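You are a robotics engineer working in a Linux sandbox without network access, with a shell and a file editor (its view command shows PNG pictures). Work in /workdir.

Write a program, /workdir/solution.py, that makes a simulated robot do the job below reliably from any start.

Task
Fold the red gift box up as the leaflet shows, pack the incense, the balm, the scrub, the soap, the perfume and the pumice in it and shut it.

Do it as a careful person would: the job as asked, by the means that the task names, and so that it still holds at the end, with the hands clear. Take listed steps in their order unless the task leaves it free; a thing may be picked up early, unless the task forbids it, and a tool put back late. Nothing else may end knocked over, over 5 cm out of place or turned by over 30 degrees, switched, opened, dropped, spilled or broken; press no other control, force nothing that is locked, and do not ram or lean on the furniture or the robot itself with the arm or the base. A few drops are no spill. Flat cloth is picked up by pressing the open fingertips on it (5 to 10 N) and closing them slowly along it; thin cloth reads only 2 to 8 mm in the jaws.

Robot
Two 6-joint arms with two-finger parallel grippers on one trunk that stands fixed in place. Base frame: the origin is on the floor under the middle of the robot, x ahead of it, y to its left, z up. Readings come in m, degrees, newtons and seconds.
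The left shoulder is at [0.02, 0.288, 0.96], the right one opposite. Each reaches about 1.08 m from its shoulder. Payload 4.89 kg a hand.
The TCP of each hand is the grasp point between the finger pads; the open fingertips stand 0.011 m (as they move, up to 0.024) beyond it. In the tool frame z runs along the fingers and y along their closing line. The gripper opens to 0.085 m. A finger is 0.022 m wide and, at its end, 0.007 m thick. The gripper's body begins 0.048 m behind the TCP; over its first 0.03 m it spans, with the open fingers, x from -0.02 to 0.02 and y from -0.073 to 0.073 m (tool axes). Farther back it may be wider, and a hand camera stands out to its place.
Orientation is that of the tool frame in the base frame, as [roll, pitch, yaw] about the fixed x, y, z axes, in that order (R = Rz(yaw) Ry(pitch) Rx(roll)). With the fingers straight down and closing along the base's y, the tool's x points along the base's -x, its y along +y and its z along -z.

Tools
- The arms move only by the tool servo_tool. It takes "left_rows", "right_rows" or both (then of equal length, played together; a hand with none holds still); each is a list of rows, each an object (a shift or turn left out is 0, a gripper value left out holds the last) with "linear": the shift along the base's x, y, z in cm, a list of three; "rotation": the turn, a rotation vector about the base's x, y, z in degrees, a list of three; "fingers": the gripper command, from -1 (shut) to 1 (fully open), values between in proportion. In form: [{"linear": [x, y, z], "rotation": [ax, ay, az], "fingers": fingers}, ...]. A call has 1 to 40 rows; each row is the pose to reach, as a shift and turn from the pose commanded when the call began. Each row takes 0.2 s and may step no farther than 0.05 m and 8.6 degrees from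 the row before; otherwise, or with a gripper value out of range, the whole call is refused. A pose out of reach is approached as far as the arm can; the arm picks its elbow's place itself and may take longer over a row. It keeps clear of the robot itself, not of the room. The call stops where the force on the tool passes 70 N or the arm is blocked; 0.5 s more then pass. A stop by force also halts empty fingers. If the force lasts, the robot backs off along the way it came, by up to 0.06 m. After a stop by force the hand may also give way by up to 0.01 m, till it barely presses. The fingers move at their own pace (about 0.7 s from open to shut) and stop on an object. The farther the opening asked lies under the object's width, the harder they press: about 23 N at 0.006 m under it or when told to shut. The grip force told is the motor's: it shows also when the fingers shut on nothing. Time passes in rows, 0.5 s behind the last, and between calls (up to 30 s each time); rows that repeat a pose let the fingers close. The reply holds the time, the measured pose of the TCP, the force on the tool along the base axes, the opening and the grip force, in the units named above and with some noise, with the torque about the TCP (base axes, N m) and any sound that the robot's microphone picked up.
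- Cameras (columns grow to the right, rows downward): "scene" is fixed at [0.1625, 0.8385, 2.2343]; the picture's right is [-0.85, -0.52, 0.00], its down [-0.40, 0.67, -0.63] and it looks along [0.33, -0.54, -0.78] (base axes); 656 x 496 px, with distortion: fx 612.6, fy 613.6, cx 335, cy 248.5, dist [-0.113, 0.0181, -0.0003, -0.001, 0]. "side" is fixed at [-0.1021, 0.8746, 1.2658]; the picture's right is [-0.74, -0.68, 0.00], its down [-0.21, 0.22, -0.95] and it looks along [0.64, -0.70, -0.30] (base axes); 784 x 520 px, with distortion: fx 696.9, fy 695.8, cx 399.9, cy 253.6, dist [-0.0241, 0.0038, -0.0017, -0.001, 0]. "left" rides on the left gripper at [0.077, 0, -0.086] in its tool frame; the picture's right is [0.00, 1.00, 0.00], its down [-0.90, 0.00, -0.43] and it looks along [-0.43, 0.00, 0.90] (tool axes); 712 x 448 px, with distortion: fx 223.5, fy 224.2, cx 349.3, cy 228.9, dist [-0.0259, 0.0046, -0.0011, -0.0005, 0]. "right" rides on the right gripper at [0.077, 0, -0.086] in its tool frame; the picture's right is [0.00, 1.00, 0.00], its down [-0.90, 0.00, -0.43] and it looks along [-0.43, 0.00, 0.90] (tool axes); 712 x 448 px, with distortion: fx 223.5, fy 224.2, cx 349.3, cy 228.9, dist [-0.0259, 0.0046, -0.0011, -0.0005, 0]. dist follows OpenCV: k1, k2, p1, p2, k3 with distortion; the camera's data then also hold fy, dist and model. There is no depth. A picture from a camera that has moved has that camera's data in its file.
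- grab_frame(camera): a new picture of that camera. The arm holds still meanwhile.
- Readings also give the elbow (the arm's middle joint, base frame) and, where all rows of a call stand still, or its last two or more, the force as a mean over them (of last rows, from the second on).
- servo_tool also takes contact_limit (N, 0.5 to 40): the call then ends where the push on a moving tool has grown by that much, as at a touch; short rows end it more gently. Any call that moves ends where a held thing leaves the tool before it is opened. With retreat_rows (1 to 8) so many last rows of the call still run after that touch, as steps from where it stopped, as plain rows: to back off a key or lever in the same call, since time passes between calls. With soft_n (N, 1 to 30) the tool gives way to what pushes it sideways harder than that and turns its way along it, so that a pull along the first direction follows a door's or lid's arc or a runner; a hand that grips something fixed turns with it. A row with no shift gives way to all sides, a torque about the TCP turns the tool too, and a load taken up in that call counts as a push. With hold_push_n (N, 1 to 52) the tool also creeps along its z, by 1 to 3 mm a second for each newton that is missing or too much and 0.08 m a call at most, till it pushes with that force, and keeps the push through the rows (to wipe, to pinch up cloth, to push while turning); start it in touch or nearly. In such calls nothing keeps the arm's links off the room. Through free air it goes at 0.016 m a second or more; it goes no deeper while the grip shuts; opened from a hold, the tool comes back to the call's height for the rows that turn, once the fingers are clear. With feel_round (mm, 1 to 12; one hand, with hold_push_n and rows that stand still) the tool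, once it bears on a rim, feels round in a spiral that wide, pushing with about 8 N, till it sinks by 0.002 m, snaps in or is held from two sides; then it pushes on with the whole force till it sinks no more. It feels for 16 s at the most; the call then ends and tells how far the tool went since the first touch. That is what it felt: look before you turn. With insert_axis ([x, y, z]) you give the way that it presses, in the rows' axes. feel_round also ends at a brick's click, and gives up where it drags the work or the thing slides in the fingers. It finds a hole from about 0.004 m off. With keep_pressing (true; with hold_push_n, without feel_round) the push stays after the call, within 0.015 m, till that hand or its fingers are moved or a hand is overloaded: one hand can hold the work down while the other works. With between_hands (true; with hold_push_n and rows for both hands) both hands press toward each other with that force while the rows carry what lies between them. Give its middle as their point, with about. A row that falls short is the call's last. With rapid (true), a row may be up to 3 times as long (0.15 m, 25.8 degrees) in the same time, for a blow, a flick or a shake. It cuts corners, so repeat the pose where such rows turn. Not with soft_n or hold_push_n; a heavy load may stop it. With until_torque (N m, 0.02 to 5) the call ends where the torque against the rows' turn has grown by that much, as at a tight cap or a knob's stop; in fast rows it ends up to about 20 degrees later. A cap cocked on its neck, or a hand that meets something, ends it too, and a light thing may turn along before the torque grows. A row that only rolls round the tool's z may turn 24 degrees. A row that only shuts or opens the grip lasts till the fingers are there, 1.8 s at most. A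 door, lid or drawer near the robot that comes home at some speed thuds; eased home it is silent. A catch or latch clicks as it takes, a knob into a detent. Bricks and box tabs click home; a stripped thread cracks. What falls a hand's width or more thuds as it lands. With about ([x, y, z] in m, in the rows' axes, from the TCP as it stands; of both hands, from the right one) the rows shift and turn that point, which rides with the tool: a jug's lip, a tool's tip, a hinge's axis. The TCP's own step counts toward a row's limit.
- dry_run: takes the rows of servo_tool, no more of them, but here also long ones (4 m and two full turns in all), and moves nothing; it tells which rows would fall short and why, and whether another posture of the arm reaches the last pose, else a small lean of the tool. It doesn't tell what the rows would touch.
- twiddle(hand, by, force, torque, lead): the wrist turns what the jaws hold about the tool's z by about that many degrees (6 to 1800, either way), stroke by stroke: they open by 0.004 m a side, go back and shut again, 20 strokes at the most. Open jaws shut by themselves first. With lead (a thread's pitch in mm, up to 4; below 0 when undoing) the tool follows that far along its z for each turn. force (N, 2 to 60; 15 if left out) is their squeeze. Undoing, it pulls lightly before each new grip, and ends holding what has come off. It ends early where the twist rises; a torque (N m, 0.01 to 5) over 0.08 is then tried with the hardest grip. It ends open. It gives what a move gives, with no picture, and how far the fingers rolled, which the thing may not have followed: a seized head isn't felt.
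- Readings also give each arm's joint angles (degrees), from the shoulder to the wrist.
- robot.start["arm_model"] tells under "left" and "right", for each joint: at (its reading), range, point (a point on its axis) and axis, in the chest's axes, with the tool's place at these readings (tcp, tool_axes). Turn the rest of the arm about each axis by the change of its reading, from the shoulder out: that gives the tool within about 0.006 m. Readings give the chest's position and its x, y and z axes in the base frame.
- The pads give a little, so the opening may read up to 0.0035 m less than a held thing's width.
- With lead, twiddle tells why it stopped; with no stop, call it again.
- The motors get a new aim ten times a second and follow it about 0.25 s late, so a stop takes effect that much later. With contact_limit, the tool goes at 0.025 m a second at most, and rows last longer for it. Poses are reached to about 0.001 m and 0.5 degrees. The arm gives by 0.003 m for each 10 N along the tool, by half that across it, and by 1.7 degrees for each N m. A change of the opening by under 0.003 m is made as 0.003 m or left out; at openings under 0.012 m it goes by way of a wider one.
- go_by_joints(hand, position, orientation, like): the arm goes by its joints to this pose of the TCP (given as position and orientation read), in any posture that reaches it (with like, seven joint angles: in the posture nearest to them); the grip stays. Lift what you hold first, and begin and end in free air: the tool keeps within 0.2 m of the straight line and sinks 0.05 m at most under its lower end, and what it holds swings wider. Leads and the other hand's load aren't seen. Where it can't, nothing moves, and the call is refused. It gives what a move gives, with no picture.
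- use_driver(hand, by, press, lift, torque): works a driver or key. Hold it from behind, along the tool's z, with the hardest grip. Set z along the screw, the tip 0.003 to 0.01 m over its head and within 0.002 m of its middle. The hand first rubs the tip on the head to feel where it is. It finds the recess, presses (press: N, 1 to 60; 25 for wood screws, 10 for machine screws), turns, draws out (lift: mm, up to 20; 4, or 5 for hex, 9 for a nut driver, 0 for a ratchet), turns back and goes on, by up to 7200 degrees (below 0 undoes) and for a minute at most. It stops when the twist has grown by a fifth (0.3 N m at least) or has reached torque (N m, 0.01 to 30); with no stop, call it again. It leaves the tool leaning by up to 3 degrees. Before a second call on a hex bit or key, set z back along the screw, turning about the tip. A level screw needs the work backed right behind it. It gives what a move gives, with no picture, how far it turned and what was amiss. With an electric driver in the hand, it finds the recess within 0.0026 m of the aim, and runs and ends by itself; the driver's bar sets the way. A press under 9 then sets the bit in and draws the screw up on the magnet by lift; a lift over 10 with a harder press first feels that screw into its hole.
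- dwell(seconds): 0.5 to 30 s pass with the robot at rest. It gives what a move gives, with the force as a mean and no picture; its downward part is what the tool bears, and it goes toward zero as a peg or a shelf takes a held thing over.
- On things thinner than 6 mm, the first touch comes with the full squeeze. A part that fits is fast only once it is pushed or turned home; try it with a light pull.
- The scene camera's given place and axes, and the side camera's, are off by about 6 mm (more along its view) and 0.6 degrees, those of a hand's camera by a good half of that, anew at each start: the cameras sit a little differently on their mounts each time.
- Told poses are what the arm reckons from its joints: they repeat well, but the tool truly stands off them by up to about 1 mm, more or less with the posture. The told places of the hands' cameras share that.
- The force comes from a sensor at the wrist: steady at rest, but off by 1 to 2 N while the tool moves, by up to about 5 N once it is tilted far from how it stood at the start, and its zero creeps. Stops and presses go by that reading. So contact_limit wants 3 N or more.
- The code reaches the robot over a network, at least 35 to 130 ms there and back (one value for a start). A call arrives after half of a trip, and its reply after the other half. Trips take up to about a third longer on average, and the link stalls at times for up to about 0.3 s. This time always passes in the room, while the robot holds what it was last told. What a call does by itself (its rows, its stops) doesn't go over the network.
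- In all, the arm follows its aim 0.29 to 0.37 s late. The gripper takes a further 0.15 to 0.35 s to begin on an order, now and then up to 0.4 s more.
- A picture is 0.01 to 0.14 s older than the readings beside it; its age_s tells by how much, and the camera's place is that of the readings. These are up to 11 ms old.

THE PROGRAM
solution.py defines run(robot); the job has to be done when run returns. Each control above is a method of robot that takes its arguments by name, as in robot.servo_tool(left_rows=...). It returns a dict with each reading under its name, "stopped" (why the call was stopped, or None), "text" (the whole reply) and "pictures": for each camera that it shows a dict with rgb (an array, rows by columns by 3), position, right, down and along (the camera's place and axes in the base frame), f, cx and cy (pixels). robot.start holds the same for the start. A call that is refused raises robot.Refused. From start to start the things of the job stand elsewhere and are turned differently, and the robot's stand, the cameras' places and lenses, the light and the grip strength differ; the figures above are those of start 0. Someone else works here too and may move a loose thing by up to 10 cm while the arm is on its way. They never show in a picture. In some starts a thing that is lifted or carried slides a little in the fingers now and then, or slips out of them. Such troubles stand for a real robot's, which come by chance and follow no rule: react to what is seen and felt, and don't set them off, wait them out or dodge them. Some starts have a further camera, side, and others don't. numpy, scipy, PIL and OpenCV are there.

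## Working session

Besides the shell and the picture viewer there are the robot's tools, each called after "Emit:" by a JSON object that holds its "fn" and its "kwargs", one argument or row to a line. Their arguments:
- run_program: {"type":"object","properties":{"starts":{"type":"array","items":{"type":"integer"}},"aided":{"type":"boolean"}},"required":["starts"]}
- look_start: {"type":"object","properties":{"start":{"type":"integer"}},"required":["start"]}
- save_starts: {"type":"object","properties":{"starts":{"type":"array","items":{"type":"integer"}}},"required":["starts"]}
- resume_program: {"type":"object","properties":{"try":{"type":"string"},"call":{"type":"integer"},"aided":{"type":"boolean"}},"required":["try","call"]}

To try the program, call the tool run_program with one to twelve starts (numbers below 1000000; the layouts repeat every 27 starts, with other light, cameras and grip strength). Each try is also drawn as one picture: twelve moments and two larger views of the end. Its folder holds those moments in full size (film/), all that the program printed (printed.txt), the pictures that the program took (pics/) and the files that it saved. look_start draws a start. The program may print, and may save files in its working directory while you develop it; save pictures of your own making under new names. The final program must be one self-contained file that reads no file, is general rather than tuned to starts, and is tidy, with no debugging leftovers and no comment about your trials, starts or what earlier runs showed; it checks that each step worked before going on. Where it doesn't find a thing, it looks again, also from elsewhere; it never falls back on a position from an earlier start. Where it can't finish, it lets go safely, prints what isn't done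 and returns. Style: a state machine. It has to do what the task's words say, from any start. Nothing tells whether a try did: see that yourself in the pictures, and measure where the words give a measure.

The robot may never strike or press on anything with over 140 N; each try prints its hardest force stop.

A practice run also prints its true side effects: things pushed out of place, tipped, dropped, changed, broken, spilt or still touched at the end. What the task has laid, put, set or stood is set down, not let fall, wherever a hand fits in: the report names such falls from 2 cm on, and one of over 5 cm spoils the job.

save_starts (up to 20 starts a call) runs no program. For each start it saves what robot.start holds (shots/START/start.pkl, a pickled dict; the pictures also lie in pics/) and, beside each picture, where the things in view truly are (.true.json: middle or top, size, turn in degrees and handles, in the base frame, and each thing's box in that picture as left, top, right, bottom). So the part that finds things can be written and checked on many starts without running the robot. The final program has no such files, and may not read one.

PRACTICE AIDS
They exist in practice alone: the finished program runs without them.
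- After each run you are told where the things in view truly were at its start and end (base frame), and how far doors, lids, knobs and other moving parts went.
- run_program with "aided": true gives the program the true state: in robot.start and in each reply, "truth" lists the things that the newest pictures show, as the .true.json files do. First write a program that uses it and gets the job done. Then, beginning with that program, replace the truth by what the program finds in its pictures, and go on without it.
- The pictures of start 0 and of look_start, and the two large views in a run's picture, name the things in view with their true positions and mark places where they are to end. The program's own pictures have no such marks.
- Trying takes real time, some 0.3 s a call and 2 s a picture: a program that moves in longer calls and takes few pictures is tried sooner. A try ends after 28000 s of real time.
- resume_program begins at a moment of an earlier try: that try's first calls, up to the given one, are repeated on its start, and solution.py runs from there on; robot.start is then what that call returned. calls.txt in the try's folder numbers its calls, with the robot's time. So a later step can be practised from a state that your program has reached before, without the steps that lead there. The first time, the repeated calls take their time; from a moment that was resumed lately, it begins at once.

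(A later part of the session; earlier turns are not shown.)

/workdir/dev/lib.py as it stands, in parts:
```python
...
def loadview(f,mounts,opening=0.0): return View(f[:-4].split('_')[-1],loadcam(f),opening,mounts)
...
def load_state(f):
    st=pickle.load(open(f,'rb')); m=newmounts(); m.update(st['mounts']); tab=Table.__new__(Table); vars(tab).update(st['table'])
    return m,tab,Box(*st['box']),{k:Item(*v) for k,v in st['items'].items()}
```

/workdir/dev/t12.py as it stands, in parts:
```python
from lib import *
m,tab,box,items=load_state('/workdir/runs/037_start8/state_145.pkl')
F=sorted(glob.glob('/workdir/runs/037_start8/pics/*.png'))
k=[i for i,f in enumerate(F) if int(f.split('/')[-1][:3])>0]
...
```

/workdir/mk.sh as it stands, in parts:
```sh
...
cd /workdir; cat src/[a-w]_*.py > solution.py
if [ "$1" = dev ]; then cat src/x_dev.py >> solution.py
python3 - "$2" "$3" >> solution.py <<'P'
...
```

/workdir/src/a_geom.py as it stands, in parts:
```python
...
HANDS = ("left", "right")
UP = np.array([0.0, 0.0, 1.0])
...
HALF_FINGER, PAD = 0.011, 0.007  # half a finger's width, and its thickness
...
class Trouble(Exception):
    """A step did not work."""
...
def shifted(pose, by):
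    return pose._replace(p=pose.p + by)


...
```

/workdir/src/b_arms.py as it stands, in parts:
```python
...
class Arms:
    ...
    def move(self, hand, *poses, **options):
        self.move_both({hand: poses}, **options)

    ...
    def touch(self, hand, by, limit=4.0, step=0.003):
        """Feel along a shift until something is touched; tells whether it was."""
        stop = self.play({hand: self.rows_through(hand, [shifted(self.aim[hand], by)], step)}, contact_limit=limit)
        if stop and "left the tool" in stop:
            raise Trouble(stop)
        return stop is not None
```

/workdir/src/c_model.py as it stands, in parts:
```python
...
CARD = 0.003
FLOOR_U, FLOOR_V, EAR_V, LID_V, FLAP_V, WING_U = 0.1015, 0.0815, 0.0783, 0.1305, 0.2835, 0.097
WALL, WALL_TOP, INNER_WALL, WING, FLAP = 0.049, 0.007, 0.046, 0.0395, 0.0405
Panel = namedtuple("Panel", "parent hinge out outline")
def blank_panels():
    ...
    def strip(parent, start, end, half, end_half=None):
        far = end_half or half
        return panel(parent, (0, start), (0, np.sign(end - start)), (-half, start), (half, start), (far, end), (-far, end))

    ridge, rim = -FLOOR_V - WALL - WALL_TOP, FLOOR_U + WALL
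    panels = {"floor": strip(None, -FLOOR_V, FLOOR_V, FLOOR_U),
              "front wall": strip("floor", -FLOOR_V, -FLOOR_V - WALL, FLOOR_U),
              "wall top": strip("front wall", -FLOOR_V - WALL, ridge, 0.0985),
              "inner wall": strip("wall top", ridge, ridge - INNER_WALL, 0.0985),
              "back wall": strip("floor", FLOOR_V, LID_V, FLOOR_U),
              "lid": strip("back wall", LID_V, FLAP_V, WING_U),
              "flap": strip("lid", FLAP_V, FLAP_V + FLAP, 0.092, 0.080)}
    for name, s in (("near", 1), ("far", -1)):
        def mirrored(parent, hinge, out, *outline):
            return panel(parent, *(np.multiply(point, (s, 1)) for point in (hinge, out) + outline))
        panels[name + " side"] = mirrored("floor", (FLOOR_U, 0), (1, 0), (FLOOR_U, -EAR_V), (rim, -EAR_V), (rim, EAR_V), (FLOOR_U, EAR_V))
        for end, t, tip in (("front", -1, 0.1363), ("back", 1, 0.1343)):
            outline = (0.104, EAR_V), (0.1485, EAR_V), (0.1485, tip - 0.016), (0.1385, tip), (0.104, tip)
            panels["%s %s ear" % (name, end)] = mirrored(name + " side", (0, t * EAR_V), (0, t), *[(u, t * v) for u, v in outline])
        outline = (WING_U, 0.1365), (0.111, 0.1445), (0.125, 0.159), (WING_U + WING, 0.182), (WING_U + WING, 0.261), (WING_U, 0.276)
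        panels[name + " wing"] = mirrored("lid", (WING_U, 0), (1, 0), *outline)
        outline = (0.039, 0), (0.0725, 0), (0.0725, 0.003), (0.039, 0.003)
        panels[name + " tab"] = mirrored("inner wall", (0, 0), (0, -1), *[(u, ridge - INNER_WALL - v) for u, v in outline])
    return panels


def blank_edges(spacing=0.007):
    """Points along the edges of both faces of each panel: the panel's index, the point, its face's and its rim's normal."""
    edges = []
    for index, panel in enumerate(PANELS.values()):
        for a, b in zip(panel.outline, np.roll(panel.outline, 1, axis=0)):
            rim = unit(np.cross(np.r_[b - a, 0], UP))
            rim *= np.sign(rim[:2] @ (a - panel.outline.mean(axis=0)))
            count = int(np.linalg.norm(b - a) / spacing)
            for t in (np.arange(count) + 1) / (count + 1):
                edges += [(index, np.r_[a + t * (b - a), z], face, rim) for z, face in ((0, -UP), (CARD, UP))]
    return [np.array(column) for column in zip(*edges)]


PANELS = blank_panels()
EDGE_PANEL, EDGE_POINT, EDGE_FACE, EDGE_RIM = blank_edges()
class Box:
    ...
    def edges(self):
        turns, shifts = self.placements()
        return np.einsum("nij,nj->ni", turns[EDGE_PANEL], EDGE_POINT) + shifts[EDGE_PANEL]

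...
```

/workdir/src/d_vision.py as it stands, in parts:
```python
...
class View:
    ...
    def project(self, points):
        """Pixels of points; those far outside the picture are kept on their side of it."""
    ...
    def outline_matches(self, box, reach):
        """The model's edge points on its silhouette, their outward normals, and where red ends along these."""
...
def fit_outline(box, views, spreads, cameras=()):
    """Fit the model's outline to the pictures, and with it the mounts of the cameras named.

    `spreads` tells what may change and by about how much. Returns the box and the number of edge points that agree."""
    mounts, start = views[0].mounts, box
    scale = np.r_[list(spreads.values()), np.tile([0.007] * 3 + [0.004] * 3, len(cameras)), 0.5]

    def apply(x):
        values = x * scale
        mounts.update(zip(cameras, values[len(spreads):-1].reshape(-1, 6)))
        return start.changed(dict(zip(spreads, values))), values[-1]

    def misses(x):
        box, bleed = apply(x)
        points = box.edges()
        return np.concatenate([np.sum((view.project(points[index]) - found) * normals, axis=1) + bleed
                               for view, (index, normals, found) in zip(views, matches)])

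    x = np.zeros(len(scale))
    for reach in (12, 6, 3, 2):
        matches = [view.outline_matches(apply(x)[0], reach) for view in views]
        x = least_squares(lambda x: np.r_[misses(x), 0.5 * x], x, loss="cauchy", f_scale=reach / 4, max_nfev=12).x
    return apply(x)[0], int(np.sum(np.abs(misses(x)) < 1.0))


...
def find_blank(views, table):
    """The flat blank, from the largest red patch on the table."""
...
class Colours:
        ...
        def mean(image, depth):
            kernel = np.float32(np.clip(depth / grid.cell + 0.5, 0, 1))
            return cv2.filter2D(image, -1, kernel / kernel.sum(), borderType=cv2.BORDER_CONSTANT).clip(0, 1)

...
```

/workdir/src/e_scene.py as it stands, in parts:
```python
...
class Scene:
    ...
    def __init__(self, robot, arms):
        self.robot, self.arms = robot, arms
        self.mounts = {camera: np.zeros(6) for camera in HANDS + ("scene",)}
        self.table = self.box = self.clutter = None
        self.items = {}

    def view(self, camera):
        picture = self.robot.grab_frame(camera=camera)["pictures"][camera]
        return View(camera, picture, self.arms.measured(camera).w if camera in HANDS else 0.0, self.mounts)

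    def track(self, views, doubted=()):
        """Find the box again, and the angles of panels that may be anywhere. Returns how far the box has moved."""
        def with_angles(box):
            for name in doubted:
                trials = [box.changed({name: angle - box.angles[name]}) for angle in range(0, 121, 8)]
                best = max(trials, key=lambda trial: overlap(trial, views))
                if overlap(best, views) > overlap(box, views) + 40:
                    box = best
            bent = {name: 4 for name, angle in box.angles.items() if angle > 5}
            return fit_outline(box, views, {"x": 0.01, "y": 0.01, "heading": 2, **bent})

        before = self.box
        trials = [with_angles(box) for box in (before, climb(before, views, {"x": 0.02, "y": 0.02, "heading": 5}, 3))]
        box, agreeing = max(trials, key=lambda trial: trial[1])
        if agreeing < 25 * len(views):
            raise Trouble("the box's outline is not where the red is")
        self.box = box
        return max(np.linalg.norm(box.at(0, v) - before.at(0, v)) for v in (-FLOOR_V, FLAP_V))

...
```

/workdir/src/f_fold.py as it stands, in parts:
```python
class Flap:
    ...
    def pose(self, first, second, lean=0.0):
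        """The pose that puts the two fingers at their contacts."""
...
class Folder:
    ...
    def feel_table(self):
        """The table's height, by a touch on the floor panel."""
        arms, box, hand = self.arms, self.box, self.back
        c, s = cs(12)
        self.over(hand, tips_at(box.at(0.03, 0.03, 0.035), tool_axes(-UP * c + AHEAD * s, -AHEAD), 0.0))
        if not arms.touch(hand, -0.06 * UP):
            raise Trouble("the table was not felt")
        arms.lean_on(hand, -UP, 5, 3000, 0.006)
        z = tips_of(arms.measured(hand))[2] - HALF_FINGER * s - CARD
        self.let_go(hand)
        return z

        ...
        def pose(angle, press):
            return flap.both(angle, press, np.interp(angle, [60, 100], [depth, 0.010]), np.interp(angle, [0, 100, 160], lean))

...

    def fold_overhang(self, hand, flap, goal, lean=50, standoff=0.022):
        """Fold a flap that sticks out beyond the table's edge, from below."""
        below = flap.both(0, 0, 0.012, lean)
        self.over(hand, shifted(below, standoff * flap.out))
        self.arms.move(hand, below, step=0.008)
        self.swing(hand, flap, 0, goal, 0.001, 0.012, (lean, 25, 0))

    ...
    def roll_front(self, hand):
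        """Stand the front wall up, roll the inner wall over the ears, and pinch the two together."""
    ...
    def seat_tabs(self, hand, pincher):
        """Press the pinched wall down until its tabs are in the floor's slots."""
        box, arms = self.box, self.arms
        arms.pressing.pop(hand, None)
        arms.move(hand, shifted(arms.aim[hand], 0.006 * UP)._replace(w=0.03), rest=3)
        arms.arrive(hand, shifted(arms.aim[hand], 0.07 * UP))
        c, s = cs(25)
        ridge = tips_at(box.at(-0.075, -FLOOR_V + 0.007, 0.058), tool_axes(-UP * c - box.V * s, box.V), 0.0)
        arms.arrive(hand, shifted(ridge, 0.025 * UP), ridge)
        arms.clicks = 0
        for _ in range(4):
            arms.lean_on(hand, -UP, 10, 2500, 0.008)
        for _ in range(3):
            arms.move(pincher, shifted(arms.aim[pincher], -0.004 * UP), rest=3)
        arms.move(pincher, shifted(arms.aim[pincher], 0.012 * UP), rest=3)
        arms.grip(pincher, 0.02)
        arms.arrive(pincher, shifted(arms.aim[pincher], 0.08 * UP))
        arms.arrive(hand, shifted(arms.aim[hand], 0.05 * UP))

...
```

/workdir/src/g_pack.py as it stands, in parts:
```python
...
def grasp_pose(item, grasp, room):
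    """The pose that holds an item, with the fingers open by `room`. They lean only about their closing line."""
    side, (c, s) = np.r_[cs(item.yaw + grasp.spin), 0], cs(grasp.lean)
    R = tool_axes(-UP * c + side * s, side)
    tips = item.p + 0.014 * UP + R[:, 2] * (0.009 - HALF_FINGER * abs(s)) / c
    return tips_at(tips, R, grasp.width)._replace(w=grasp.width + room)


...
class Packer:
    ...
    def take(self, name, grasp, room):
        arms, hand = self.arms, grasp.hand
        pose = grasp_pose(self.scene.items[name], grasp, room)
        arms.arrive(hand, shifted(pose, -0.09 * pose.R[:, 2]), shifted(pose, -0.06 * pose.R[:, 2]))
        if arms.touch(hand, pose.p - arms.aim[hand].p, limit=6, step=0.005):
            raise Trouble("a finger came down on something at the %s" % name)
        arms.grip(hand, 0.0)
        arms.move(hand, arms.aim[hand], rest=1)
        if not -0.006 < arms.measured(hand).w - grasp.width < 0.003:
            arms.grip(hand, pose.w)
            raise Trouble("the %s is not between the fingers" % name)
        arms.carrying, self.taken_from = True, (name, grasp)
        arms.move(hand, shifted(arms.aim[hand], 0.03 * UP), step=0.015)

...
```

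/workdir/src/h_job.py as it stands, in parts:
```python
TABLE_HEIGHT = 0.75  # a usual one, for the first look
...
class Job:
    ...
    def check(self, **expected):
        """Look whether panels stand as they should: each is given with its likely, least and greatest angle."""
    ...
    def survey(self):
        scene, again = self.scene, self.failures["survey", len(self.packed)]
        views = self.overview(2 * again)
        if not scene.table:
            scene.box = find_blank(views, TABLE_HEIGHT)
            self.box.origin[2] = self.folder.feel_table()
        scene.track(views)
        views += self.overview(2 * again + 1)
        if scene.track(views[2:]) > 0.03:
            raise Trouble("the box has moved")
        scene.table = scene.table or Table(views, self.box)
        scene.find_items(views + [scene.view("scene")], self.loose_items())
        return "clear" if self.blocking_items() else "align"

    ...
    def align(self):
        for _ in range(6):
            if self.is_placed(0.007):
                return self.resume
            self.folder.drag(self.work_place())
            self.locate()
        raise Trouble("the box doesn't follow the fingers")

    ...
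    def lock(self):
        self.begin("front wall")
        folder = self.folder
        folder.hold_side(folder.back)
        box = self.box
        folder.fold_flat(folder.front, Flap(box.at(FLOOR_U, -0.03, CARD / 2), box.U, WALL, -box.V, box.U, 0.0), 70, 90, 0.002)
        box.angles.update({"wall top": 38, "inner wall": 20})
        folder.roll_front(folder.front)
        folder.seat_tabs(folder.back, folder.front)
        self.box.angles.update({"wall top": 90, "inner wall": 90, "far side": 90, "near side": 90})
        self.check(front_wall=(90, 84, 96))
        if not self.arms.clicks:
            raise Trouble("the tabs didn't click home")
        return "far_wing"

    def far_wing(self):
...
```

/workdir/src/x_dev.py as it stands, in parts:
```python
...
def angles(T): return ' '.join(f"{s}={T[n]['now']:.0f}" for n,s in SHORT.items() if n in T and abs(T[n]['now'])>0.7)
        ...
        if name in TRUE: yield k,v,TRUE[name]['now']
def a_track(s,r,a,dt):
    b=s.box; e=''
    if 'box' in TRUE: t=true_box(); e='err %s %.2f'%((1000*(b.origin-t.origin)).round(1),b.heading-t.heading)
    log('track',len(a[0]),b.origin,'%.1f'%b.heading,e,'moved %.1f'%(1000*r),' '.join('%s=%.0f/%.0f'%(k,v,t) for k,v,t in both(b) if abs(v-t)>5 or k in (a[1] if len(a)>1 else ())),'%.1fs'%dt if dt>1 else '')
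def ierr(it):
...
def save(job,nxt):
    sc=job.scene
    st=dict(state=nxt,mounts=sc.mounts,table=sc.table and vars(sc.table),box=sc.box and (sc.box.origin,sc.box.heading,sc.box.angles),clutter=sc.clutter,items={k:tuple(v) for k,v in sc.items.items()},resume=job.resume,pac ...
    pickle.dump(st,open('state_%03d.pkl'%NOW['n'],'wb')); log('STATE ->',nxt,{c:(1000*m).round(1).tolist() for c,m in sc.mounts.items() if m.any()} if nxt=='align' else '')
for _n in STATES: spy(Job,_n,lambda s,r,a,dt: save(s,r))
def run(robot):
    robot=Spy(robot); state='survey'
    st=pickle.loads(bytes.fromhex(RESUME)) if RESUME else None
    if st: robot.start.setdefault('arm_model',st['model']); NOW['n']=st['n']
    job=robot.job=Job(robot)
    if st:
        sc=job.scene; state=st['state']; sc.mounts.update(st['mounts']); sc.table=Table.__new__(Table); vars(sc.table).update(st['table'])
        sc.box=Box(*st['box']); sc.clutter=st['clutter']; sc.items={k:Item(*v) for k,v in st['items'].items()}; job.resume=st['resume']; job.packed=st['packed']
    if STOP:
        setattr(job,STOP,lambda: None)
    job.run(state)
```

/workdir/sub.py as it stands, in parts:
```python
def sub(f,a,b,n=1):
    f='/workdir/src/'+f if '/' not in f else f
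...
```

View /workdir/a.png

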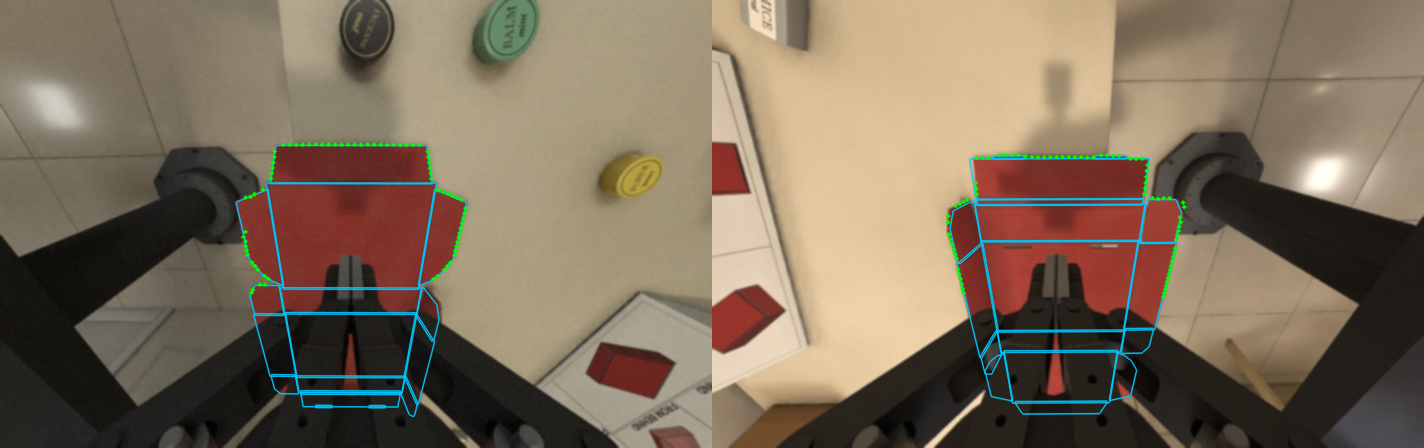

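```bash
cd /workdir && for r in 035_start3 037_start3 037_start8 037_start20; do ls runs/$r/pics | grep png | awk -F_ '{print}' | sed -n 1,200p | tr '\n' ' ' | cut -c1-900 | sed 's/.png//g; s/left/l/g; s/right/r/g'; echo; done; cat > dev/t13.py <<'E'
from lib import *
import collections
res=collections.defaultdict(list)
NAMES=list(PANELS)
for r,st in (('035_start3',62),('037_start3',60),('037_start8',123),('037_start20',118)):
    d=f'/workdir/runs/{r}/'; m,tab,box,items=load_state(d+'state_%03d.pkl'%st)
    calls=[l.split() for l in open(d+'calls.txt') if l[0].isdigit()]
    grabs=[int(c[0]) for c in calls if c[-1]=='grab_frame']
    F=[f for f in sorted(glob.glob(d+'pics/*.png')) if '/000_' not in f]
    assert len(F)==len(grabs),(len(F),len(grabs))
    F=[f for f,g in zip(F,grabs) if g<=st][-12:]
    V=[loadview(f,m) for f in F]; box.origin[2]=0.74
    box,n=fit_outline(box,V,{"x": 0.01, "y": 0.01, "heading": 2},HANDS)
    P=box.edges(); tot=0
    for v in V[:8]+V[10:]:
        idx,nor,found=v.outline_matches(box,5); tot+=len(idx)
        px=np.sum((found-v.project(P[idx]))*nor,axis=1)
        rim=EDGE_RIM[idx]@box.axes.T
        gain=np.sum((v.project(P[idx]+0.001*rim)-v.project(P[idx]))*nor,axis=1)
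        for i,a,g in zip(idx,px,gain):
            if g>0.5:
                nm=NAMES[EDGE_PANEL[i]].replace('near ','').replace('far ',''); p=EDGE_POINT[i]
                res[nm,round(abs(EDGE_RIM[i][0]),2),round(EDGE_RIM[i][1],2)].append((abs(p[0]),p[1],a/g,g,p[2]))
    print(r,box.origin,box.heading,n,tot,{c:(1000*m[c]).round(1) for c in HANDS})
for k,v in sorted(res.items()):
    v=np.array(v)
    if len(v)<15: continue
    t=v[:,1] if k[1]>0.7 else v[:,0]
    T=np.unique(t.round(4)); prof=[np.median(v[t.round(4)==x,2]) for x in T]
    print(k,len(v),'med %.2f top %.2f'%(np.median(v[:,2]),np.mean(v[:,4]>0)),'%.3f..%.3f'%(T[0],T[-1]),' '.join('%.1f'%p for p in prof[::max(1,len(prof)//12)]))
E
cd dev; python3 t13.py
```

```text
000_l 000_r 000_scene 000_side 002_l 003_r 014_l 015_r 016_scene 036_l 037_r 054_l 055_r 057_l 058_r 061_l 062_r 066_l 067_r 070_l 071_r 073_l 074_r 077_l 078_r 084_l 106_l 107_r 113_l 121_l 122_r 127_r 142_l 143_r 149_l 164_l 165_r 170_l 186_l 187_r 192_l 211_l 212_r 217_l 221_l 222_r 228_l 232_l 233_r 239_l 

000_l 000_r 000_scene 000_side 002_l 003_r 014_l 015_r 016_scene 033_l 034_r 051_l 052_r 054_l 055_r 058_l 059_r 063_l 064_r 067_l 068_r 070_l 071_r 074_l 075_r 081_l 103_l 104_r 110_l 118_l 119_r 124_r 139_l 140_r 146_l 161_l 162_r 168_l 184_l 185_r 190_l 229_l 230_r 232_l 233_r 238_l 276_l 277_r 279_l 280_r 286_l 324_l 325_r 327_l 328_r 

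000_l 000_r 000_scene 000_side 002_l 003_r 014_l 015_r 016_scene 020_l 036_l 051_l 052_r 055_l 056_r 057_scene 075_l 076_r 092_l 093_r 110_l 111_r 127_l 128_r 130_l 131_r 134_l 135_r 138_l 139_r 142_l 143_r 145_l 146_r 148_l 149_r 154_r 173_l 174_r 179_r 186_l 187_r 191_r 198_l 199_r 204_r 211_l 212_r 216_r 

000_l 000_r 000_scene 000_side 002_l 003_r 014_l 015_r 017_l 018_r 029_l 030_r 032_l 033_r 044_l 045_r 047_l 048_r 059_l 060_r 061_scene 065_l 081_l 082_r 084_l 085_r 086_scene 104_l 105_r 121_l 122_r 124_l 125_r 127_l 128_r 132_l 133_r 135_l 136_r 139_l 140_r 142_l 143_r 149_l 169_l 170_r 175_l 184_l 185_r 189_r 204_l 205_r 210_l 225_l 226_r 232_l 249_l 250_r 255_l 296_l 297_r 299_l 300_r 303_l 304_r 306_l 307_r.p

035_start3 [0.6831 0.0401 0.74  ] -89.72293497512229 1185 994 {'left': array([-1.9, -1.5,  1.2, -0.4, -0.5,  7.7]), 'right': array([-3.2, -1.7,  6.9,  0.2,  3. , -3.8])}
037_start3 [0.6832 0.0399 0.74  ] -89.52273211090706 1212 995 {'left': array([-2.1, -2. ,  0.4, -0.1, -0.6,  7.9]), 'right': array([-4.9, -1.1,  6.4,  0.1,  2.4, -3.8])}
037_start8 [ 0.6361 -0.0397  0.74  ] 88.81884450633322 1079 980 {'left': array([-3.1, -0.7,  2.3, -0.2, -1.5,  2.2]), 'right': array([2.9, 1.1, 5. , 3. , 0.1, 1.2])}
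037_start20 [0.6868 0.0422 0.74  ] -89.46506445032827 1241 1023 {'left': array([-13.8,  -3.6,  -0.4,   0.1,  -4.1,  -2.6]), 'right': array([ -4.6,  -0. ,   4.1,  -0.2,   0.3, -11.5])}
('back ear', np.float64(0.0), np.float64(1.0)) 125 med 1.26 top 0.22 0.111..0.132 1.6 1.0 1.3 1.2
('back ear', np.float64(0.85), np.float64(0.53)) 79 med -0.39 top 1.00 0.124..0.129 -0.7 -0.1
('back ear', np.float64(1.0), np.float64(0.0)) 99 med 0.11 top 1.00 0.085..0.112 0.0 0.2 0.2 0.2 -0.0
('flap', np.float64(0.0), np.float64(1.0)) 439 med 0.64 top 0.60 0.004..0.073 0.7 0.7 0.8 0.7 0.7 0.7 0.6 0.6 0.5 0.4 0.4
('flap', np.float64(0.96), np.float64(0.28)) 264 med 0.20 top 1.00 0.289..0.318 0.1 0.2 0.2 0.3 0.2 0.3
('front ear', np.float64(0.0), np.float64(-1.0)) 140 med 1.26 top 0.34 0.111..0.132 1.2 1.3 1.3 1.2
('front ear', np.float64(0.85), np.float64(-0.53)) 66 med 0.03 top 1.00 -0.131..-0.126 0.5 -0.1
('front ear', np.float64(1.0), np.float64(-0.0)) 221 med 0.56 top 1.00 -0.114..-0.084 0.7 0.7 0.6 0.5 0.5 0.3
('inner wall', np.float64(0.0), np.float64(-1.0)) 388 med 0.65 top 0.40 0.003..0.092 0.7 0.7 0.7 0.7 0.7 0.9 3.9 3.8 3.5 3.4 2.8 0.4 0.4 0.4
('inner wall', np.float64(1.0), np.float64(0.0)) 243 med -0.84 top 1.00 -0.177..-0.144 -1.6 -1.2 -0.8 -0.4 -0.0 0.2
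('lid', np.float64(1.0), np.float64(-0.0)) 38 med 1.92 top 1.00 0.138..0.277 0.6 2.0
('side', np.float64(1.0), np.float64(0.0)) 641 med 0.32 top 1.00 -0.071..0.071 0.2 0.2 0.3 0.4 0.4 0.4 0.4 0.4 0.4 0.4 0.4 0.3 0.3 0.4 0.3 0.2 0.2 0.3 0.1 0.1 0.1 0.0
('tab', np.float64(0.0), np.float64(-1.0)) 160 med 0.53 top 0.40 0.046..0.066 0.7 0.5 0.5 0.5
('wing', np.float64(0.36), np.float64(0.93)) 206 med 1.14 top 0.32 0.103..0.131 1.3 1.2 1.2 1.1 1.2 0.9
('wing', np.float64(0.5), np.float64(-0.87)) 17 med 0.68 top 1.00 0.102..0.106 0.0 0.9
('wing', np.float64(0.72), np.float64(-0.69)) 80 med 0.99 top 0.80 0.149..0.154 1.2 0.9
('wing', np.float64(0.89), np.float64(-0.45)) 117 med 0.68 top 0.79 0.165..0.176 0.4 0.7 0.7
('wing', np.float64(1.0), np.float64(0.0)) 426 med 1.14 top 1.00 0.189..0.254 1.2 1.1 1.2 1.1 1.1 1.2 1.1 1.1 1.2 1.1 1.0
```

```bash
cd /workdir && python3 - <<'E'
from sub import sub
sub('c_model.py','0.046, 0.0395, 0.0405','0.046, 0.04, 0.0405\nTAB_U = (0.039, 0.0725)')
sub('c_model.py','ridge - INNER_WALL, 0.0985)','ridge - INNER_WALL, 0.0985, 0.096)')
sub('c_model.py','0.092, 0.080)','0.0915, 0.0795)')
sub('c_model.py','(("front", -1, 0.1363), ("back", 1, 0.1343))','(("front", -1, 0.1369), ("back", 1, 0.1349))')
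sub('c_model.py','(WING_U + WING, 0.261), (WING_U, 0.276)','(WING_U + WING, 0.2613), (WING_U, 0.2765)')
sub('c_model.py','''        outline = (0.039, 0), (0.0725, 0), (0.0725, 0.003), (0.039, 0.003)
''','''        outline = (TAB_U[0], 0), (TAB_U[1], 0), (TAB_U[1], 0.003), (TAB_U[0], 0.003)
''')
sub('c_model.py','''    for index, panel in enumerate(PANELS.values()):''','''    for index, (name, panel) in enumerate(PANELS.items()):''')
sub('c_model.py','''            for t in (np.arange(count) + 1) / (count + 1):
                edges += [(index, np.r_[a + t * (b - a), z], face, rim) for z, face in ((0, -UP), (CARD, UP))]
''','''            for point in np.linspace(a, b, count + 2)[1:-1]:
                if name != "inner wall" or not TAB_U[0] - 0.002 < abs(point[0]) < TAB_U[1] + 0.002:
                    edges += [(index, np.r_[point, z], face, rim) for z, face in ((0, -UP), (CARD, UP))]
''')
sub('d_vision.py','np.abs(misses(x)) < 1.0','np.abs(misses(x)) < 1.2')
sub('e_scene.py','for angle in range(0, 121, 8)]','for angle in range(0, 91 if "wall" in name else 111, 6)]')
sub('e_scene.py','if angle > 5}','if angle > 5 and name not in self.locked}')
sub('e_scene.py','        self.items = {}\n','        self.items, self.locked = {}, ()\n')
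sub('e_scene.py','agreeing < 25 * len(views)','agreeing < 20 * len(views)')
sub('h_job.py','''        box.angles.update({"wall top": 38, "inner wall": 20})
        folder.roll_front(folder.front)
        folder.seat_tabs(folder.back, folder.front)
        self.box.angles.update({"wall top": 90, "inner wall": 90, "far side": 90, "near side": 90})
        self.check(front_wall=(90, 84, 96))
        if not self.arms.clicks:
            raise Trouble("the tabs didn't click home")
''','''        box.angles.update({"wall top": 38, "inner wall": 20})
        self.arms.clicks = 0
        folder.roll_front(folder.front)
        folder.seat_tabs(folder.back, folder.front)
        if not self.arms.clicks:
            raise Trouble("the tabs didn't click home")
        self.scene.locked = ("front wall", "wall top", "inner wall", "far side", "near side", "far front ear", "near front ear")
        box.angles.update(dict.fromkeys(self.scene.locked, 90.0))
''')
sub('f_fold.py','''        arms.clicks = 0
''','')
sub('f_fold.py','lean=50, standoff=0.022','lean=36, standoff=0.022')
sub('f_fold.py','(lean, 25, 0))','(lean, 20, 0))')
sub('f_fold.py','- HALF_FINGER * s - CARD\n','- 0.7 * HALF_FINGER * s - CARD\n')
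sub('g_pack.py','''        if arms.touch(hand, pose.p - arms.aim[hand].p, limit=6, step=0.005):
            raise Trouble("a finger came down on something at the %s" % name)
''','''        if arms.touch(hand, pose.p - arms.aim[hand].p, limit=6, step=0.005):
            if np.linalg.norm(arms.aim[hand].p - pose.p) > 0.005:
                raise Trouble("a finger came down on something at the %s" % name)
            arms.move(hand, shifted(pose, 0.003 * UP))
''')
sub('g_pack.py','(0.009 - HALF_FINGER','(0.008 - HALF_FINGER')
sub('h_job.py','''        if not scene.table:
            scene.box = find_blank(views, TABLE_HEIGHT)
''','''        if self.resume == "calibrate" and (again or not scene.table):
            scene.box, scene.table = find_blank(views, TABLE_HEIGHT), None
''')
sub('h_job.py','for _ in range(6):\n            if self.is_placed','for _ in range(8):\n            if self.is_placed')
sub('x_dev.py',"resume=job.resume,","resume=job.resume,locked=sc.locked,")
sub('x_dev.py',"job.resume=st['resume'];","job.resume=st['resume']; sc.locked=st.get('locked',());")
sub('x_dev.py',"def a_track(","""_fit=fit_outline
def fit_outline(*a,**k):
    r=_fit(*a,**k); NOW['agree']=NOW.get('agree',[])[-1:]+[r[1]]; return r
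def a_track(""")
sub('x_dev.py',"'moved %.1f'%(1000*r),","'n%d mv %.1f'%(max(NOW['agree']),1000*r),")
E
cd dev; python3 t13.py | cut -c1-150 | sed 's/np.float64//g'; cd ..; ./mk.sh dev
```

```text
035_start3 [0.6835 0.04   0.74  ] -89.80652393557301 1236 977 {'left': array([-1.1, -1. ,  0.8, -0.2, -0.2,  7.6]), 'right': array([-3. , -1.8,  7.6, 
037_start3 [0.6836 0.0398 0.74  ] -89.62961839699422 1257 975 {'left': array([-1. , -1.5,  0.4, -0.1, -0.1,  7.7]), 'right': array([-4.4, -1.4,  7. , 
037_start8 [ 0.6369 -0.0398  0.74  ] 89.02503011296761 1143 958 {'left': array([-2.7,  0.6,  0.5, -0.3, -1.4,  2.1]), 'right': array([ 0.2,  0.2,  4. 
037_start20 [0.6871 0.0422 0.74  ] -89.52572572039982 1321 993 {'left': array([-12.4,  -3. ,  -0.7,   0. ,  -3.7,  -2.6]), 'right': array([ -4.1,   0.
('back ear', (0.0), (1.0)) 126 med 0.59 top 0.22 0.111..0.132 0.8 0.5 0.6 0.6
('back ear', (0.85), (0.53)) 79 med -0.83 top 1.00 0.124..0.130 -1.1 -0.5
('back ear', (1.0), (0.0)) 101 med 0.16 top 1.00 0.085..0.112 0.0 0.2 0.4 0.1 -0.1
('flap', (0.0), (1.0)) 439 med 0.57 top 0.60 0.004..0.073 0.7 0.7 0.7 0.6 0.6 0.7 0.5 0.5 0.5 0.4 0.4
('flap', (0.96), (0.28)) 263 med 0.66 top 1.00 0.289..0.318 0.6 0.6 0.6 0.7 0.8 0.8
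('front ear', (0.0), (-1.0)) 140 med 0.70 top 0.34 0.111..0.132 0.6 0.7 0.8 0.7
('front ear', (0.85), (-0.53)) 65 med -0.24 top 1.00 -0.132..-0.126 0.0 -0.5
('front ear', (1.0), (-0.0)) 221 med 0.32 top 1.00 -0.115..-0.084 0.4 0.4 0.4 0.3 0.4 0.2
('inner wall', (0.0), (-1.0)) 338 med 0.65 top 0.40 0.000..0.089 0.7 0.7 0.8 0.7 0.6 0.8 0.6 0.5 0.4
('inner wall', (1.0), (-0.05)) 244 med 0.25 top 1.00 -0.177..-0.144 0.1 0.1 0.2 0.3 0.3 0.3
('lid', (1.0), (-0.0)) 29 med 1.81 top 1.00 0.138..0.277 0.6 1.9
('side', (1.0), (0.0)) 647 med 0.27 top 1.00 -0.071..0.071 0.1 0.2 0.3 0.3 0.2 0.3 0.4 0.3 0.3 0.3 0.3 0.3 0.3 0.3 0.1 0.2 0.3 0.3
('tab', (0.0), (-1.0)) 160 med 0.64 top 0.40 0.046..0.066 0.8 0.6 0.6 0.5
('wing', (0.36), (0.93)) 205 med 0.59 top 0.31 0.103..0.131 0.7 0.6 0.6 0.5 0.6 0.3
('wing', (0.5), (-0.87)) 17 med 0.62 top 1.00 0.102..0.106 0.2 1.0
('wing', (0.72), (-0.69)) 79 med 1.08 top 0.81 0.149..0.154 1.3 1.0
('wing', (0.89), (-0.46)) 118 med 0.44 top 0.80 0.165..0.176 0.3 0.6 0.5
('wing', (1.0), (0.0)) 424 med 0.69 top 1.00 0.189..0.255 0.8 0.7 0.7 0.7 0.6 0.7 0.6 0.7 0.7 0.6 0.6
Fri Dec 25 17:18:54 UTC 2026
```

Emit:
{"fn": "run_program", "kwargs": {
  "starts": [13,8,0,20],
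  "aided": true
}}

```text
start 13: the program ran to its end; ended at 1032 s after 460 calls; force stops 0; side effects: none; picture: runs/039_start13/film.png
truly, at the start (base frame, m): red gift box middle [0.768, -0.119, 0.741], turned 4.0 degrees; incense middle [0.764, 0.436, 0.751], turned -51.0 degrees; red gift box inside top [0.768, -0.117, 0.743], turned 4.0 degrees; balm middle [0.65, 0.372, 0.751], turned 130.0 degrees; scrub middle [0.877, 0.357, 0.751], turned -42.0 degrees; soap middle [0.632, -0.355, 0.75], turned 7.0 degrees; perfume middle [0.792, -0.351, 0.751], turned 33.0 degrees; pumice middle [1.004, -0.407, 0.749], turned -124.0 degrees; red gift box left front ear middle [0.649, -0.234, 0.741], turned to -0.0 degrees (shut 90.0, open 0.0); red gift box inner wall middle [0.779, -0.28, 0.741], turned to -0.0 degrees (shut 90.0, open 0.0); red gift box lid flap middle [0.748, 0.184, 0.741], turned to 0.0 degrees (shut 90.0, open 0.0); red gift box wall top middle [0.777, -0.253, 0.741], turned to -0.0 degrees (shut 90.0, open 0.0); red gift box front wall middle [0.775, -0.225, 0.741], turned to -0.0 degrees (shut 90.0, open 0.0); red gift box left side middle [0.642, -0.127, 0.741], turned to 0.0 degrees (shut 90.0, open 0.0); red gift box left lid wing middle [0.639, 0.083, 0.741], turned to 0.0 degrees (shut 90.0, open 0.0); red gift box lid middle [0.754, 0.088, 0.741], turned to 0.0 degrees (shut 90.0, open 0.0)
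truly, at the end (base frame, m): red gift box middle [0.706, -0.045, 0.741], turned 0.0 degrees; incense middle [0.759, -0.025, 0.754], turned -51.0 degrees; red gift box inside top [0.706, -0.044, 0.743], turned 0.0 degrees; balm middle [0.702, -0.016, 0.754], turned 125.0 degrees; scrub middle [0.648, -0.025, 0.754], turned -42.0 degrees; soap middle [0.754, -0.08, 0.753], turned -89.0 degrees; perfume middle [0.705, -0.077, 0.754], turned -90.0 degrees; pumice middle [0.655, -0.081, 0.752], turned 91.0 degrees; red gift box lid flap middle [0.706, -0.114, 0.81], turned to 89.0 degrees (shut 90.0, open 0.0); red gift box wall top middle [0.706, -0.124, 0.79], turned to 92.4 degrees (shut 90.0, open 0.0); red gift box front wall middle [0.706, -0.127, 0.766], turned to 89.4 degrees (shut 90.0, open 0.0); red gift box inner wall middle [0.706, -0.12, 0.766], turned to 86.7 degrees (shut 90.0, open 0.0); red gift box left front ear middle [0.634, -0.124, 0.766], turned to 89.6 degrees (shut 90.0, open 0.0); red gift box right front ear middle [0.778, -0.123, 0.765], turned to 89.6 degrees (shut 90.0, open 0.0); red gift box lid middle [0.706, -0.035, 0.81], turned to 79.3 degrees (shut 90.0, open 0.0); red gift box left lid wing middle [0.609, -0.043, 0.792], turned to 91.0 degrees (shut 90.0, open 0.0)
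truly, parts that move: red gift box left front ear turns from 90 (shut) to 0 (open) degrees: -0 at the start, -32.4 to 165.1 on the way, 89.6 at the end; red gift box inner wall turns from 90 (shut) to 0 (open) degrees: -0 at the start, -0 to 111.1 on the way, 86.7 at the end; red gift box lid flap turns from 90 (shut) to 0 (open) degrees: 0 at the start, 0 to 101.9 on the way, 89 at the end; red gift box wall top turns from 90 (shut) to 0 (open) degrees: -0 at the start, -0 to 95 on the way, 92.4 at the end; red gift box front wall turns from 90 (shut) to 0 (open) degrees: -0 at the start, -0 to 90.5 on the way, 89.4 at the end; red gift box left side turns from 90 (shut) to 0 (open) degrees: 0 at the start, 0 to 148.5 on the way, 89.7 at the end; red gift box left lid wing turns from 90 (shut) to 0 (open) degrees: 0 at the start, 0 to 172 on the way, 91 at the end; red gift box lid turns from 90 (shut) to 0 (open) degrees: 0 at the start, -1.7 to 79.3 on the way, 79.3 at the end
Trouble in packing the six things: stopped in row 1 (right hand): the held thing left the tool; the commanded pose is now the measured one
Trouble in shutting the lid: the right hand found nothing to press on
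Trouble in shutting the lid: the lid doesn't go down
Trouble in shutting the lid: the box's outline is not where the red is
Trouble in shutting the lid: the box's outline is not where the red is
Not done: shutting the lid. Packed: incense, balm, scrub, soap, perfume, pumice.

start 8: the program ran to its end; ended at 1089 s after 502 calls; force stops 0; side effects: none; picture: runs/039_start8/film.png
truly, at the start (base frame, m): red gift box middle [0.776, -0.087, 0.741], turned -25.0 degrees; incense middle [0.662, 0.143, 0.751], turned -117.0 degrees; red gift box inside top [0.777, -0.085, 0.743], turned -25.0 degrees; balm middle [0.773, 0.338, 0.751], turned 97.0 degrees; scrub middle [0.951, 0.249, 0.751], turned 89.0 degrees; soap middle [0.876, -0.48, 0.75], turned 102.0 degrees; perfume middle [0.71, -0.438, 0.751], turned -9.0 degrees; pumice middle [0.873, -0.356, 0.749], turned 62.0 degrees; red gift box left back ear middle [0.706, 0.062, 0.741], turned to 0.0 degrees (shut 90.0, open 0.0); red gift box left lid wing middle [0.759, 0.153, 0.741], turned to 0.0 degrees (shut 90.0, open 0.0); red gift box left side middle [0.661, -0.034, 0.741], turned to 0.0 degrees (shut 90.0, open 0.0); red gift box inner wall middle [0.709, -0.234, 0.741], turned to -0.0 degrees (shut 90.0, open 0.0); red gift box wall top middle [0.72, -0.209, 0.741], turned to -0.0 degrees (shut 90.0, open 0.0); red gift box back wall middle [0.82, 0.01, 0.741], turned to -0.0 degrees (shut 90.0, open 0.0); red gift box lid middle [0.863, 0.101, 0.741], turned to 0.0 degrees (shut 90.0, open 0.0); red gift box left front ear middle [0.617, -0.132, 0.741], turned to -0.0 degrees (shut 90.0, open 0.0)
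truly, at the end (base frame, m): red gift box middle [0.704, -0.047, 0.741], turned 1.0 degrees; incense middle [0.757, -0.022, 0.754], turned -116.0 degrees; red gift box inside top [0.704, -0.046, 0.743], turned 1.0 degrees; balm middle [0.704, -0.015, 0.754], turned 98.0 degrees; scrub middle [0.648, -0.024, 0.754], turned 90.0 degrees; soap middle [0.753, -0.081, 0.753], turned 90.0 degrees; perfume middle [0.704, -0.076, 0.754], turned -89.0 degrees; pumice middle [0.655, -0.08, 0.752], turned -90.0 degrees; red gift box lid flap middle [0.703, 0.047, 0.939], turned to 67.9 degrees (shut 90.0, open 0.0); red gift box wall top middle [0.705, -0.126, 0.79], turned to 91.7 degrees (shut 90.0, open 0.0); red gift box lid middle [0.703, 0.066, 0.855], turned to 41.1 degrees (shut 90.0, open 0.0); red gift box front wall middle [0.705, -0.129, 0.766], turned to 89.4 degrees (shut 90.0, open 0.0); red gift box inner wall middle [0.705, -0.122, 0.766], turned to 87.5 degrees (shut 90.0, open 0.0); red gift box left front ear middle [0.632, -0.126, 0.766], turned to 89.6 degrees (shut 90.0, open 0.0); red gift box right front ear middle [0.776, -0.125, 0.766], turned to 89.6 degrees (shut 90.0, open 0.0); red gift box left lid wing middle [0.606, 0.046, 0.858], turned to 90.1 degrees (shut 90.0, open 0.0)
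truly, parts that move: red gift box left back ear turns from 90 (shut) to 0 (open) degrees: 0 at the start, -30.6 to 167.1 on the way, 87.3 at the end; red gift box left lid wing turns from 90 (shut) to 0 (open) degrees: 0 at the start, -0.3 to 172 on the way, 90.1 at the end; red gift box left side turns from 90 (shut) to 0 (open) degrees: 0 at the start, 0 to 148.1 on the way, 89.6 at the end; red gift box inner wall turns from 90 (shut) to 0 (open) degrees: -0 at the start, -0 to 111.4 on the way, 87.5 at the end; red gift box wall top turns from 90 (shut) to 0 (open) degrees: -0 at the start, -0 to 95 on the way, 91.7 at the end; red gift box back wall turns from 90 (shut) to 0 (open) degrees: -0 at the start, -0.1 to 90.5 on the way, 55 at the end; red gift box lid turns from 90 (shut) to 0 (open) degrees: 0 at the start, -1.8 to 68.1 on the way, 41.1 at the end; red gift box left front ear turns from 90 (shut) to 0 (open) degrees: -0 at the start, -30.6 to 167.3 on the way, 89.6 at the end
Trouble in shutting the lid: the lid doesn't go down
Trouble in shutting the lid: the box's outline is not where the red is
Trouble in shutting the lid: the box's outline is not where the red is
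Trouble in shutting the lid: the box's outline is not where the red is
Not done: shutting the lid. Packed: incense, balm, scrub, soap, perfume, pumice.

start 0: the program ran to its end; ended at 903 s after 397 calls; force stops 0; side effects: none; picture: runs/039_start0/film.png
truly, at the start (base frame, m): red gift box middle [0.83, -0.134, 0.741], turned -166.0 degrees; incense middle [0.763, 0.208, 0.751], turned 153.0 degrees; red gift box inside top [0.83, -0.136, 0.743], turned -166.0 degrees; balm middle [0.739, 0.299, 0.751], turned 5.0 degrees; scrub middle [0.874, 0.364, 0.751], turned -40.0 degrees; soap middle [0.769, -0.499, 0.75], turned -3.0 degrees; perfume middle [0.721, -0.35, 0.751], turned 93.0 degrees; pumice middle [0.659, -0.367, 0.749], turned -114.0 degrees; red gift box right back ear middle [0.733, -0.267, 0.741], turned to 0.0 degrees (shut 90.0, open 0.0); red gift box right lid wing middle [0.768, -0.366, 0.741], turned to 0.0 degrees (shut 90.0, open 0.0); red gift box right side middle [0.707, -0.165, 0.741], turned to 0.0 degrees (shut 90.0, open 0.0); red gift box right front ear middle [0.681, -0.06, 0.741], turned to -0.0 degrees (shut 90.0, open 0.0); red gift box back wall middle [0.855, -0.237, 0.741], turned to -0.0 degrees (shut 90.0, open 0.0); red gift box lid middle [0.88, -0.335, 0.741], turned to 0.0 degrees (shut 90.0, open 0.0); red gift box inner wall middle [0.791, 0.023, 0.741], turned to -0.0 degrees (shut 90.0, open 0.0); red gift box wall top middle [0.797, -0.004, 0.741], turned to -0.0 degrees (shut 90.0, open 0.0)
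truly, at the end (base frame, m): red gift box middle [0.753, 0.039, 0.741], turned 179.0 degrees; incense middle [0.807, 0.016, 0.754], turned 62.0 degrees; red gift box inside top [0.753, 0.037, 0.743], turned 179.0 degrees; balm middle [0.739, 0.299, 0.751], turned 5.0 degrees; scrub middle [0.874, 0.364, 0.751], turned -40.0 degrees; soap middle [0.769, -0.499, 0.75], turned -3.0 degrees; perfume middle [0.696, -0.459, 0.751], turned 93.0 degrees; pumice middle [0.695, -0.57, 0.749], turned -113.0 degrees; red gift box left side middle [0.854, 0.037, 0.766], turned to 91.2 degrees (shut 90.0, open 0.0); red gift box left back ear middle [0.826, -0.041, 0.765], turned to 88.9 degrees (shut 90.0, open 0.0); red gift box wall top middle [0.754, 0.117, 0.79], turned to 93.2 degrees (shut 90.0, open 0.0); red gift box left front ear middle [0.826, 0.116, 0.765], turned to 89.6 degrees (shut 90.0, open 0.0); red gift box inner wall middle [0.754, 0.113, 0.766], turned to 86.0 degrees (shut 90.0, open 0.0); red gift box left lid wing middle [0.847, -0.151, 0.816], turned to 91.9 degrees (shut 90.0, open 0.0); red gift box front wall middle [0.754, 0.121, 0.766], turned to 89.4 degrees (shut 90.0, open 0.0); red gift box back wall middle [0.752, -0.065, 0.753], turned to 27.4 degrees (shut 90.0, open 0.0)
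truly, parts that move: red gift box right back ear turns from 90 (shut) to 0 (open) degrees: 0 at the start, -36.5 to 166 on the way, 87.1 at the end; red gift box right lid wing turns from 90 (shut) to 0 (open) degrees: 0 at the start, 0 to 172 on the way, 91.6 at the end; red gift box right side turns from 90 (shut) to 0 (open) degrees: 0 at the start, 0 to 149.6 on the way, 89.6 at the end; red gift box right front ear turns from 90 (shut) to 0 (open) degrees: -0 at the start, -36.6 to 167.9 on the way, 89.6 at the end; red gift box back wall turns from 90 (shut) to 0 (open) degrees: -0 at the start, -0.1 to 85.7 on the way, 27.4 at the end; red gift box lid turns from 90 (shut) to 0 (open) degrees: 0 at the start, -1.7 to 0.1 on the way, -1.7 at the end; red gift box inner wall turns from 90 (shut) to 0 (open) degrees: -0 at the start, -0 to 110.8 on the way, 86 at the end; red gift box wall top turns from 90 (shut) to 0 (open) degrees: -0 at the start, -0.1 to 95 on the way, 93.2 at the end
Trouble in moving things out of the box's way: the left hand fell short
Trouble in finding the box and the six things: the left hand fell short
Trouble in creasing the lid's far wing: the box lies away from its place
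Trouble in packing the six things: the left hand fell short
Trouble in finding the box and the six things: the left hand fell short
Trouble in finding the box and the six things: the left hand fell short
Trouble in finding the box and the six things: the left hand fell short
Trouble in finding the box and the six things: the left hand fell short
Not done: packing the six things; shutting the lid. Packed: incense.

start 20: the program ran to its end; ended at 865 s after 397 calls; force stops 0; side effects: none; picture: runs/039_start20/film.png
truly, at the start (base frame, m): red gift box middle [0.836, -0.113, 0.741], turned 138.0 degrees; incense middle [0.972, 0.343, 0.751], turned -54.0 degrees; red gift box inside top [0.834, -0.114, 0.743], turned 138.0 degrees; balm middle [0.887, 0.324, 0.751], turned -111.0 degrees; scrub middle [0.757, 0.288, 0.751], turned -94.0 degrees; soap middle [0.857, -0.429, 0.75], turned -8.0 degrees; perfume middle [0.804, -0.508, 0.751], turned 154.0 degrees; pumice middle [1.029, -0.258, 0.749], turned -88.0 degrees; red gift box lid flap middle [0.632, -0.338, 0.741], turned to 0.0 degrees (shut 90.0, open 0.0); red gift box lid middle [0.697, -0.267, 0.741], turned to -0.0 degrees (shut 90.0, open 0.0); red gift box right lid wing middle [0.609, -0.192, 0.741], turned to 0.0 degrees (shut 90.0, open 0.0); red gift box left lid wing middle [0.781, -0.347, 0.741], turned to 0.0 degrees (shut 90.0, open 0.0); red gift box back wall middle [0.764, -0.192, 0.741], turned to -0.0 degrees (shut 90.0, open 0.0); red gift box right back ear middle [0.671, -0.107, 0.741], turned to 0.0 degrees (shut 90.0, open 0.0); red gift box left back ear middle [0.858, -0.276, 0.741], turned to 0.0 degrees (shut 90.0, open 0.0)
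truly, at the end (base frame, m): red gift box middle [0.756, 0.04, 0.741], turned 179.0 degrees; incense middle [0.807, 0.016, 0.754], turned 126.0 degrees; red gift box inside top [0.756, 0.039, 0.743], turned 179.0 degrees; balm middle [0.887, 0.324, 0.751], turned -111.0 degrees; scrub middle [0.752, 0.316, 0.751], turned -95.0 degrees; soap middle [0.857, -0.429, 0.75], turned -8.0 degrees; perfume middle [0.804, -0.508, 0.751], turned 154.0 degrees; pumice middle [1.029, -0.258, 0.749], turned -88.0 degrees; red gift box left side middle [0.857, 0.038, 0.766], turned to 91.1 degrees (shut 90.0, open 0.0); red gift box left back ear middle [0.828, -0.04, 0.765], turned to 87.8 degrees (shut 90.0, open 0.0); red gift box wall top middle [0.758, 0.119, 0.79], turned to 93.2 degrees (shut 90.0, open 0.0); red gift box left front ear middle [0.829, 0.117, 0.765], turned to 89.6 degrees (shut 90.0, open 0.0); red gift box inner wall middle [0.758, 0.115, 0.766], turned to 86.0 degrees (shut 90.0, open 0.0); red gift box left lid wing middle [0.849, -0.15, 0.816], turned to 91.6 degrees (shut 90.0, open 0.0); red gift box front wall middle [0.758, 0.122, 0.766], turned to 89.4 degrees (shut 90.0, open 0.0); red gift box back wall middle [0.754, -0.063, 0.753], turned to 27.5 degrees (shut 90.0, open 0.0)
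truly, parts that move: red gift box lid flap turns from 90 (shut) to 0 (open) degrees: 0 at the start, 0 to 101.7 on the way, 50.7 at the end; red gift box lid turns from 90 (shut) to 0 (open) degrees: -0 at the start, -1.8 to 0.1 on the way, -1.8 at the end; red gift box right lid wing turns from 90 (shut) to 0 (open) degrees: 0 at the start, 0 to 172 on the way, 90.9 at the end; red gift box left lid wing turns from 90 (shut) to 0 (open) degrees: 0 at the start, 0 to 172 on the way, 91.6 at the end; red gift box back wall turns from 90 (shut) to 0 (open) degrees: -0 at the start, -0.2 to 85.9 on the way, 27.5 at the end; red gift box right back ear turns from 90 (shut) to 0 (open) degrees: 0 at the start, -29.4 to 166.2 on the way, 87.2 at the end; red gift box left back ear turns from 90 (shut) to 0 (open) degrees: 0 at the start, -18.5 to 167.8 on the way, 87.8 at the end; red gift box right side turns from 90 (shut) to 0 (open) degrees: 0 at the start, 0 to 147.7 on the way, 89.6 at the end
Trouble in creasing the lid's far wing: the box lies away from its place
Trouble in packing the six things: the left hand fell short
Trouble in finding the box and the six things: the left hand fell short
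Trouble in finding the box and the six things: the left hand fell short
Trouble in finding the box and the six things: the left hand fell short
Trouble in finding the box and the six things: the left hand fell short
Not done: packing the six things; shutting the lid. Packed: incense.
```

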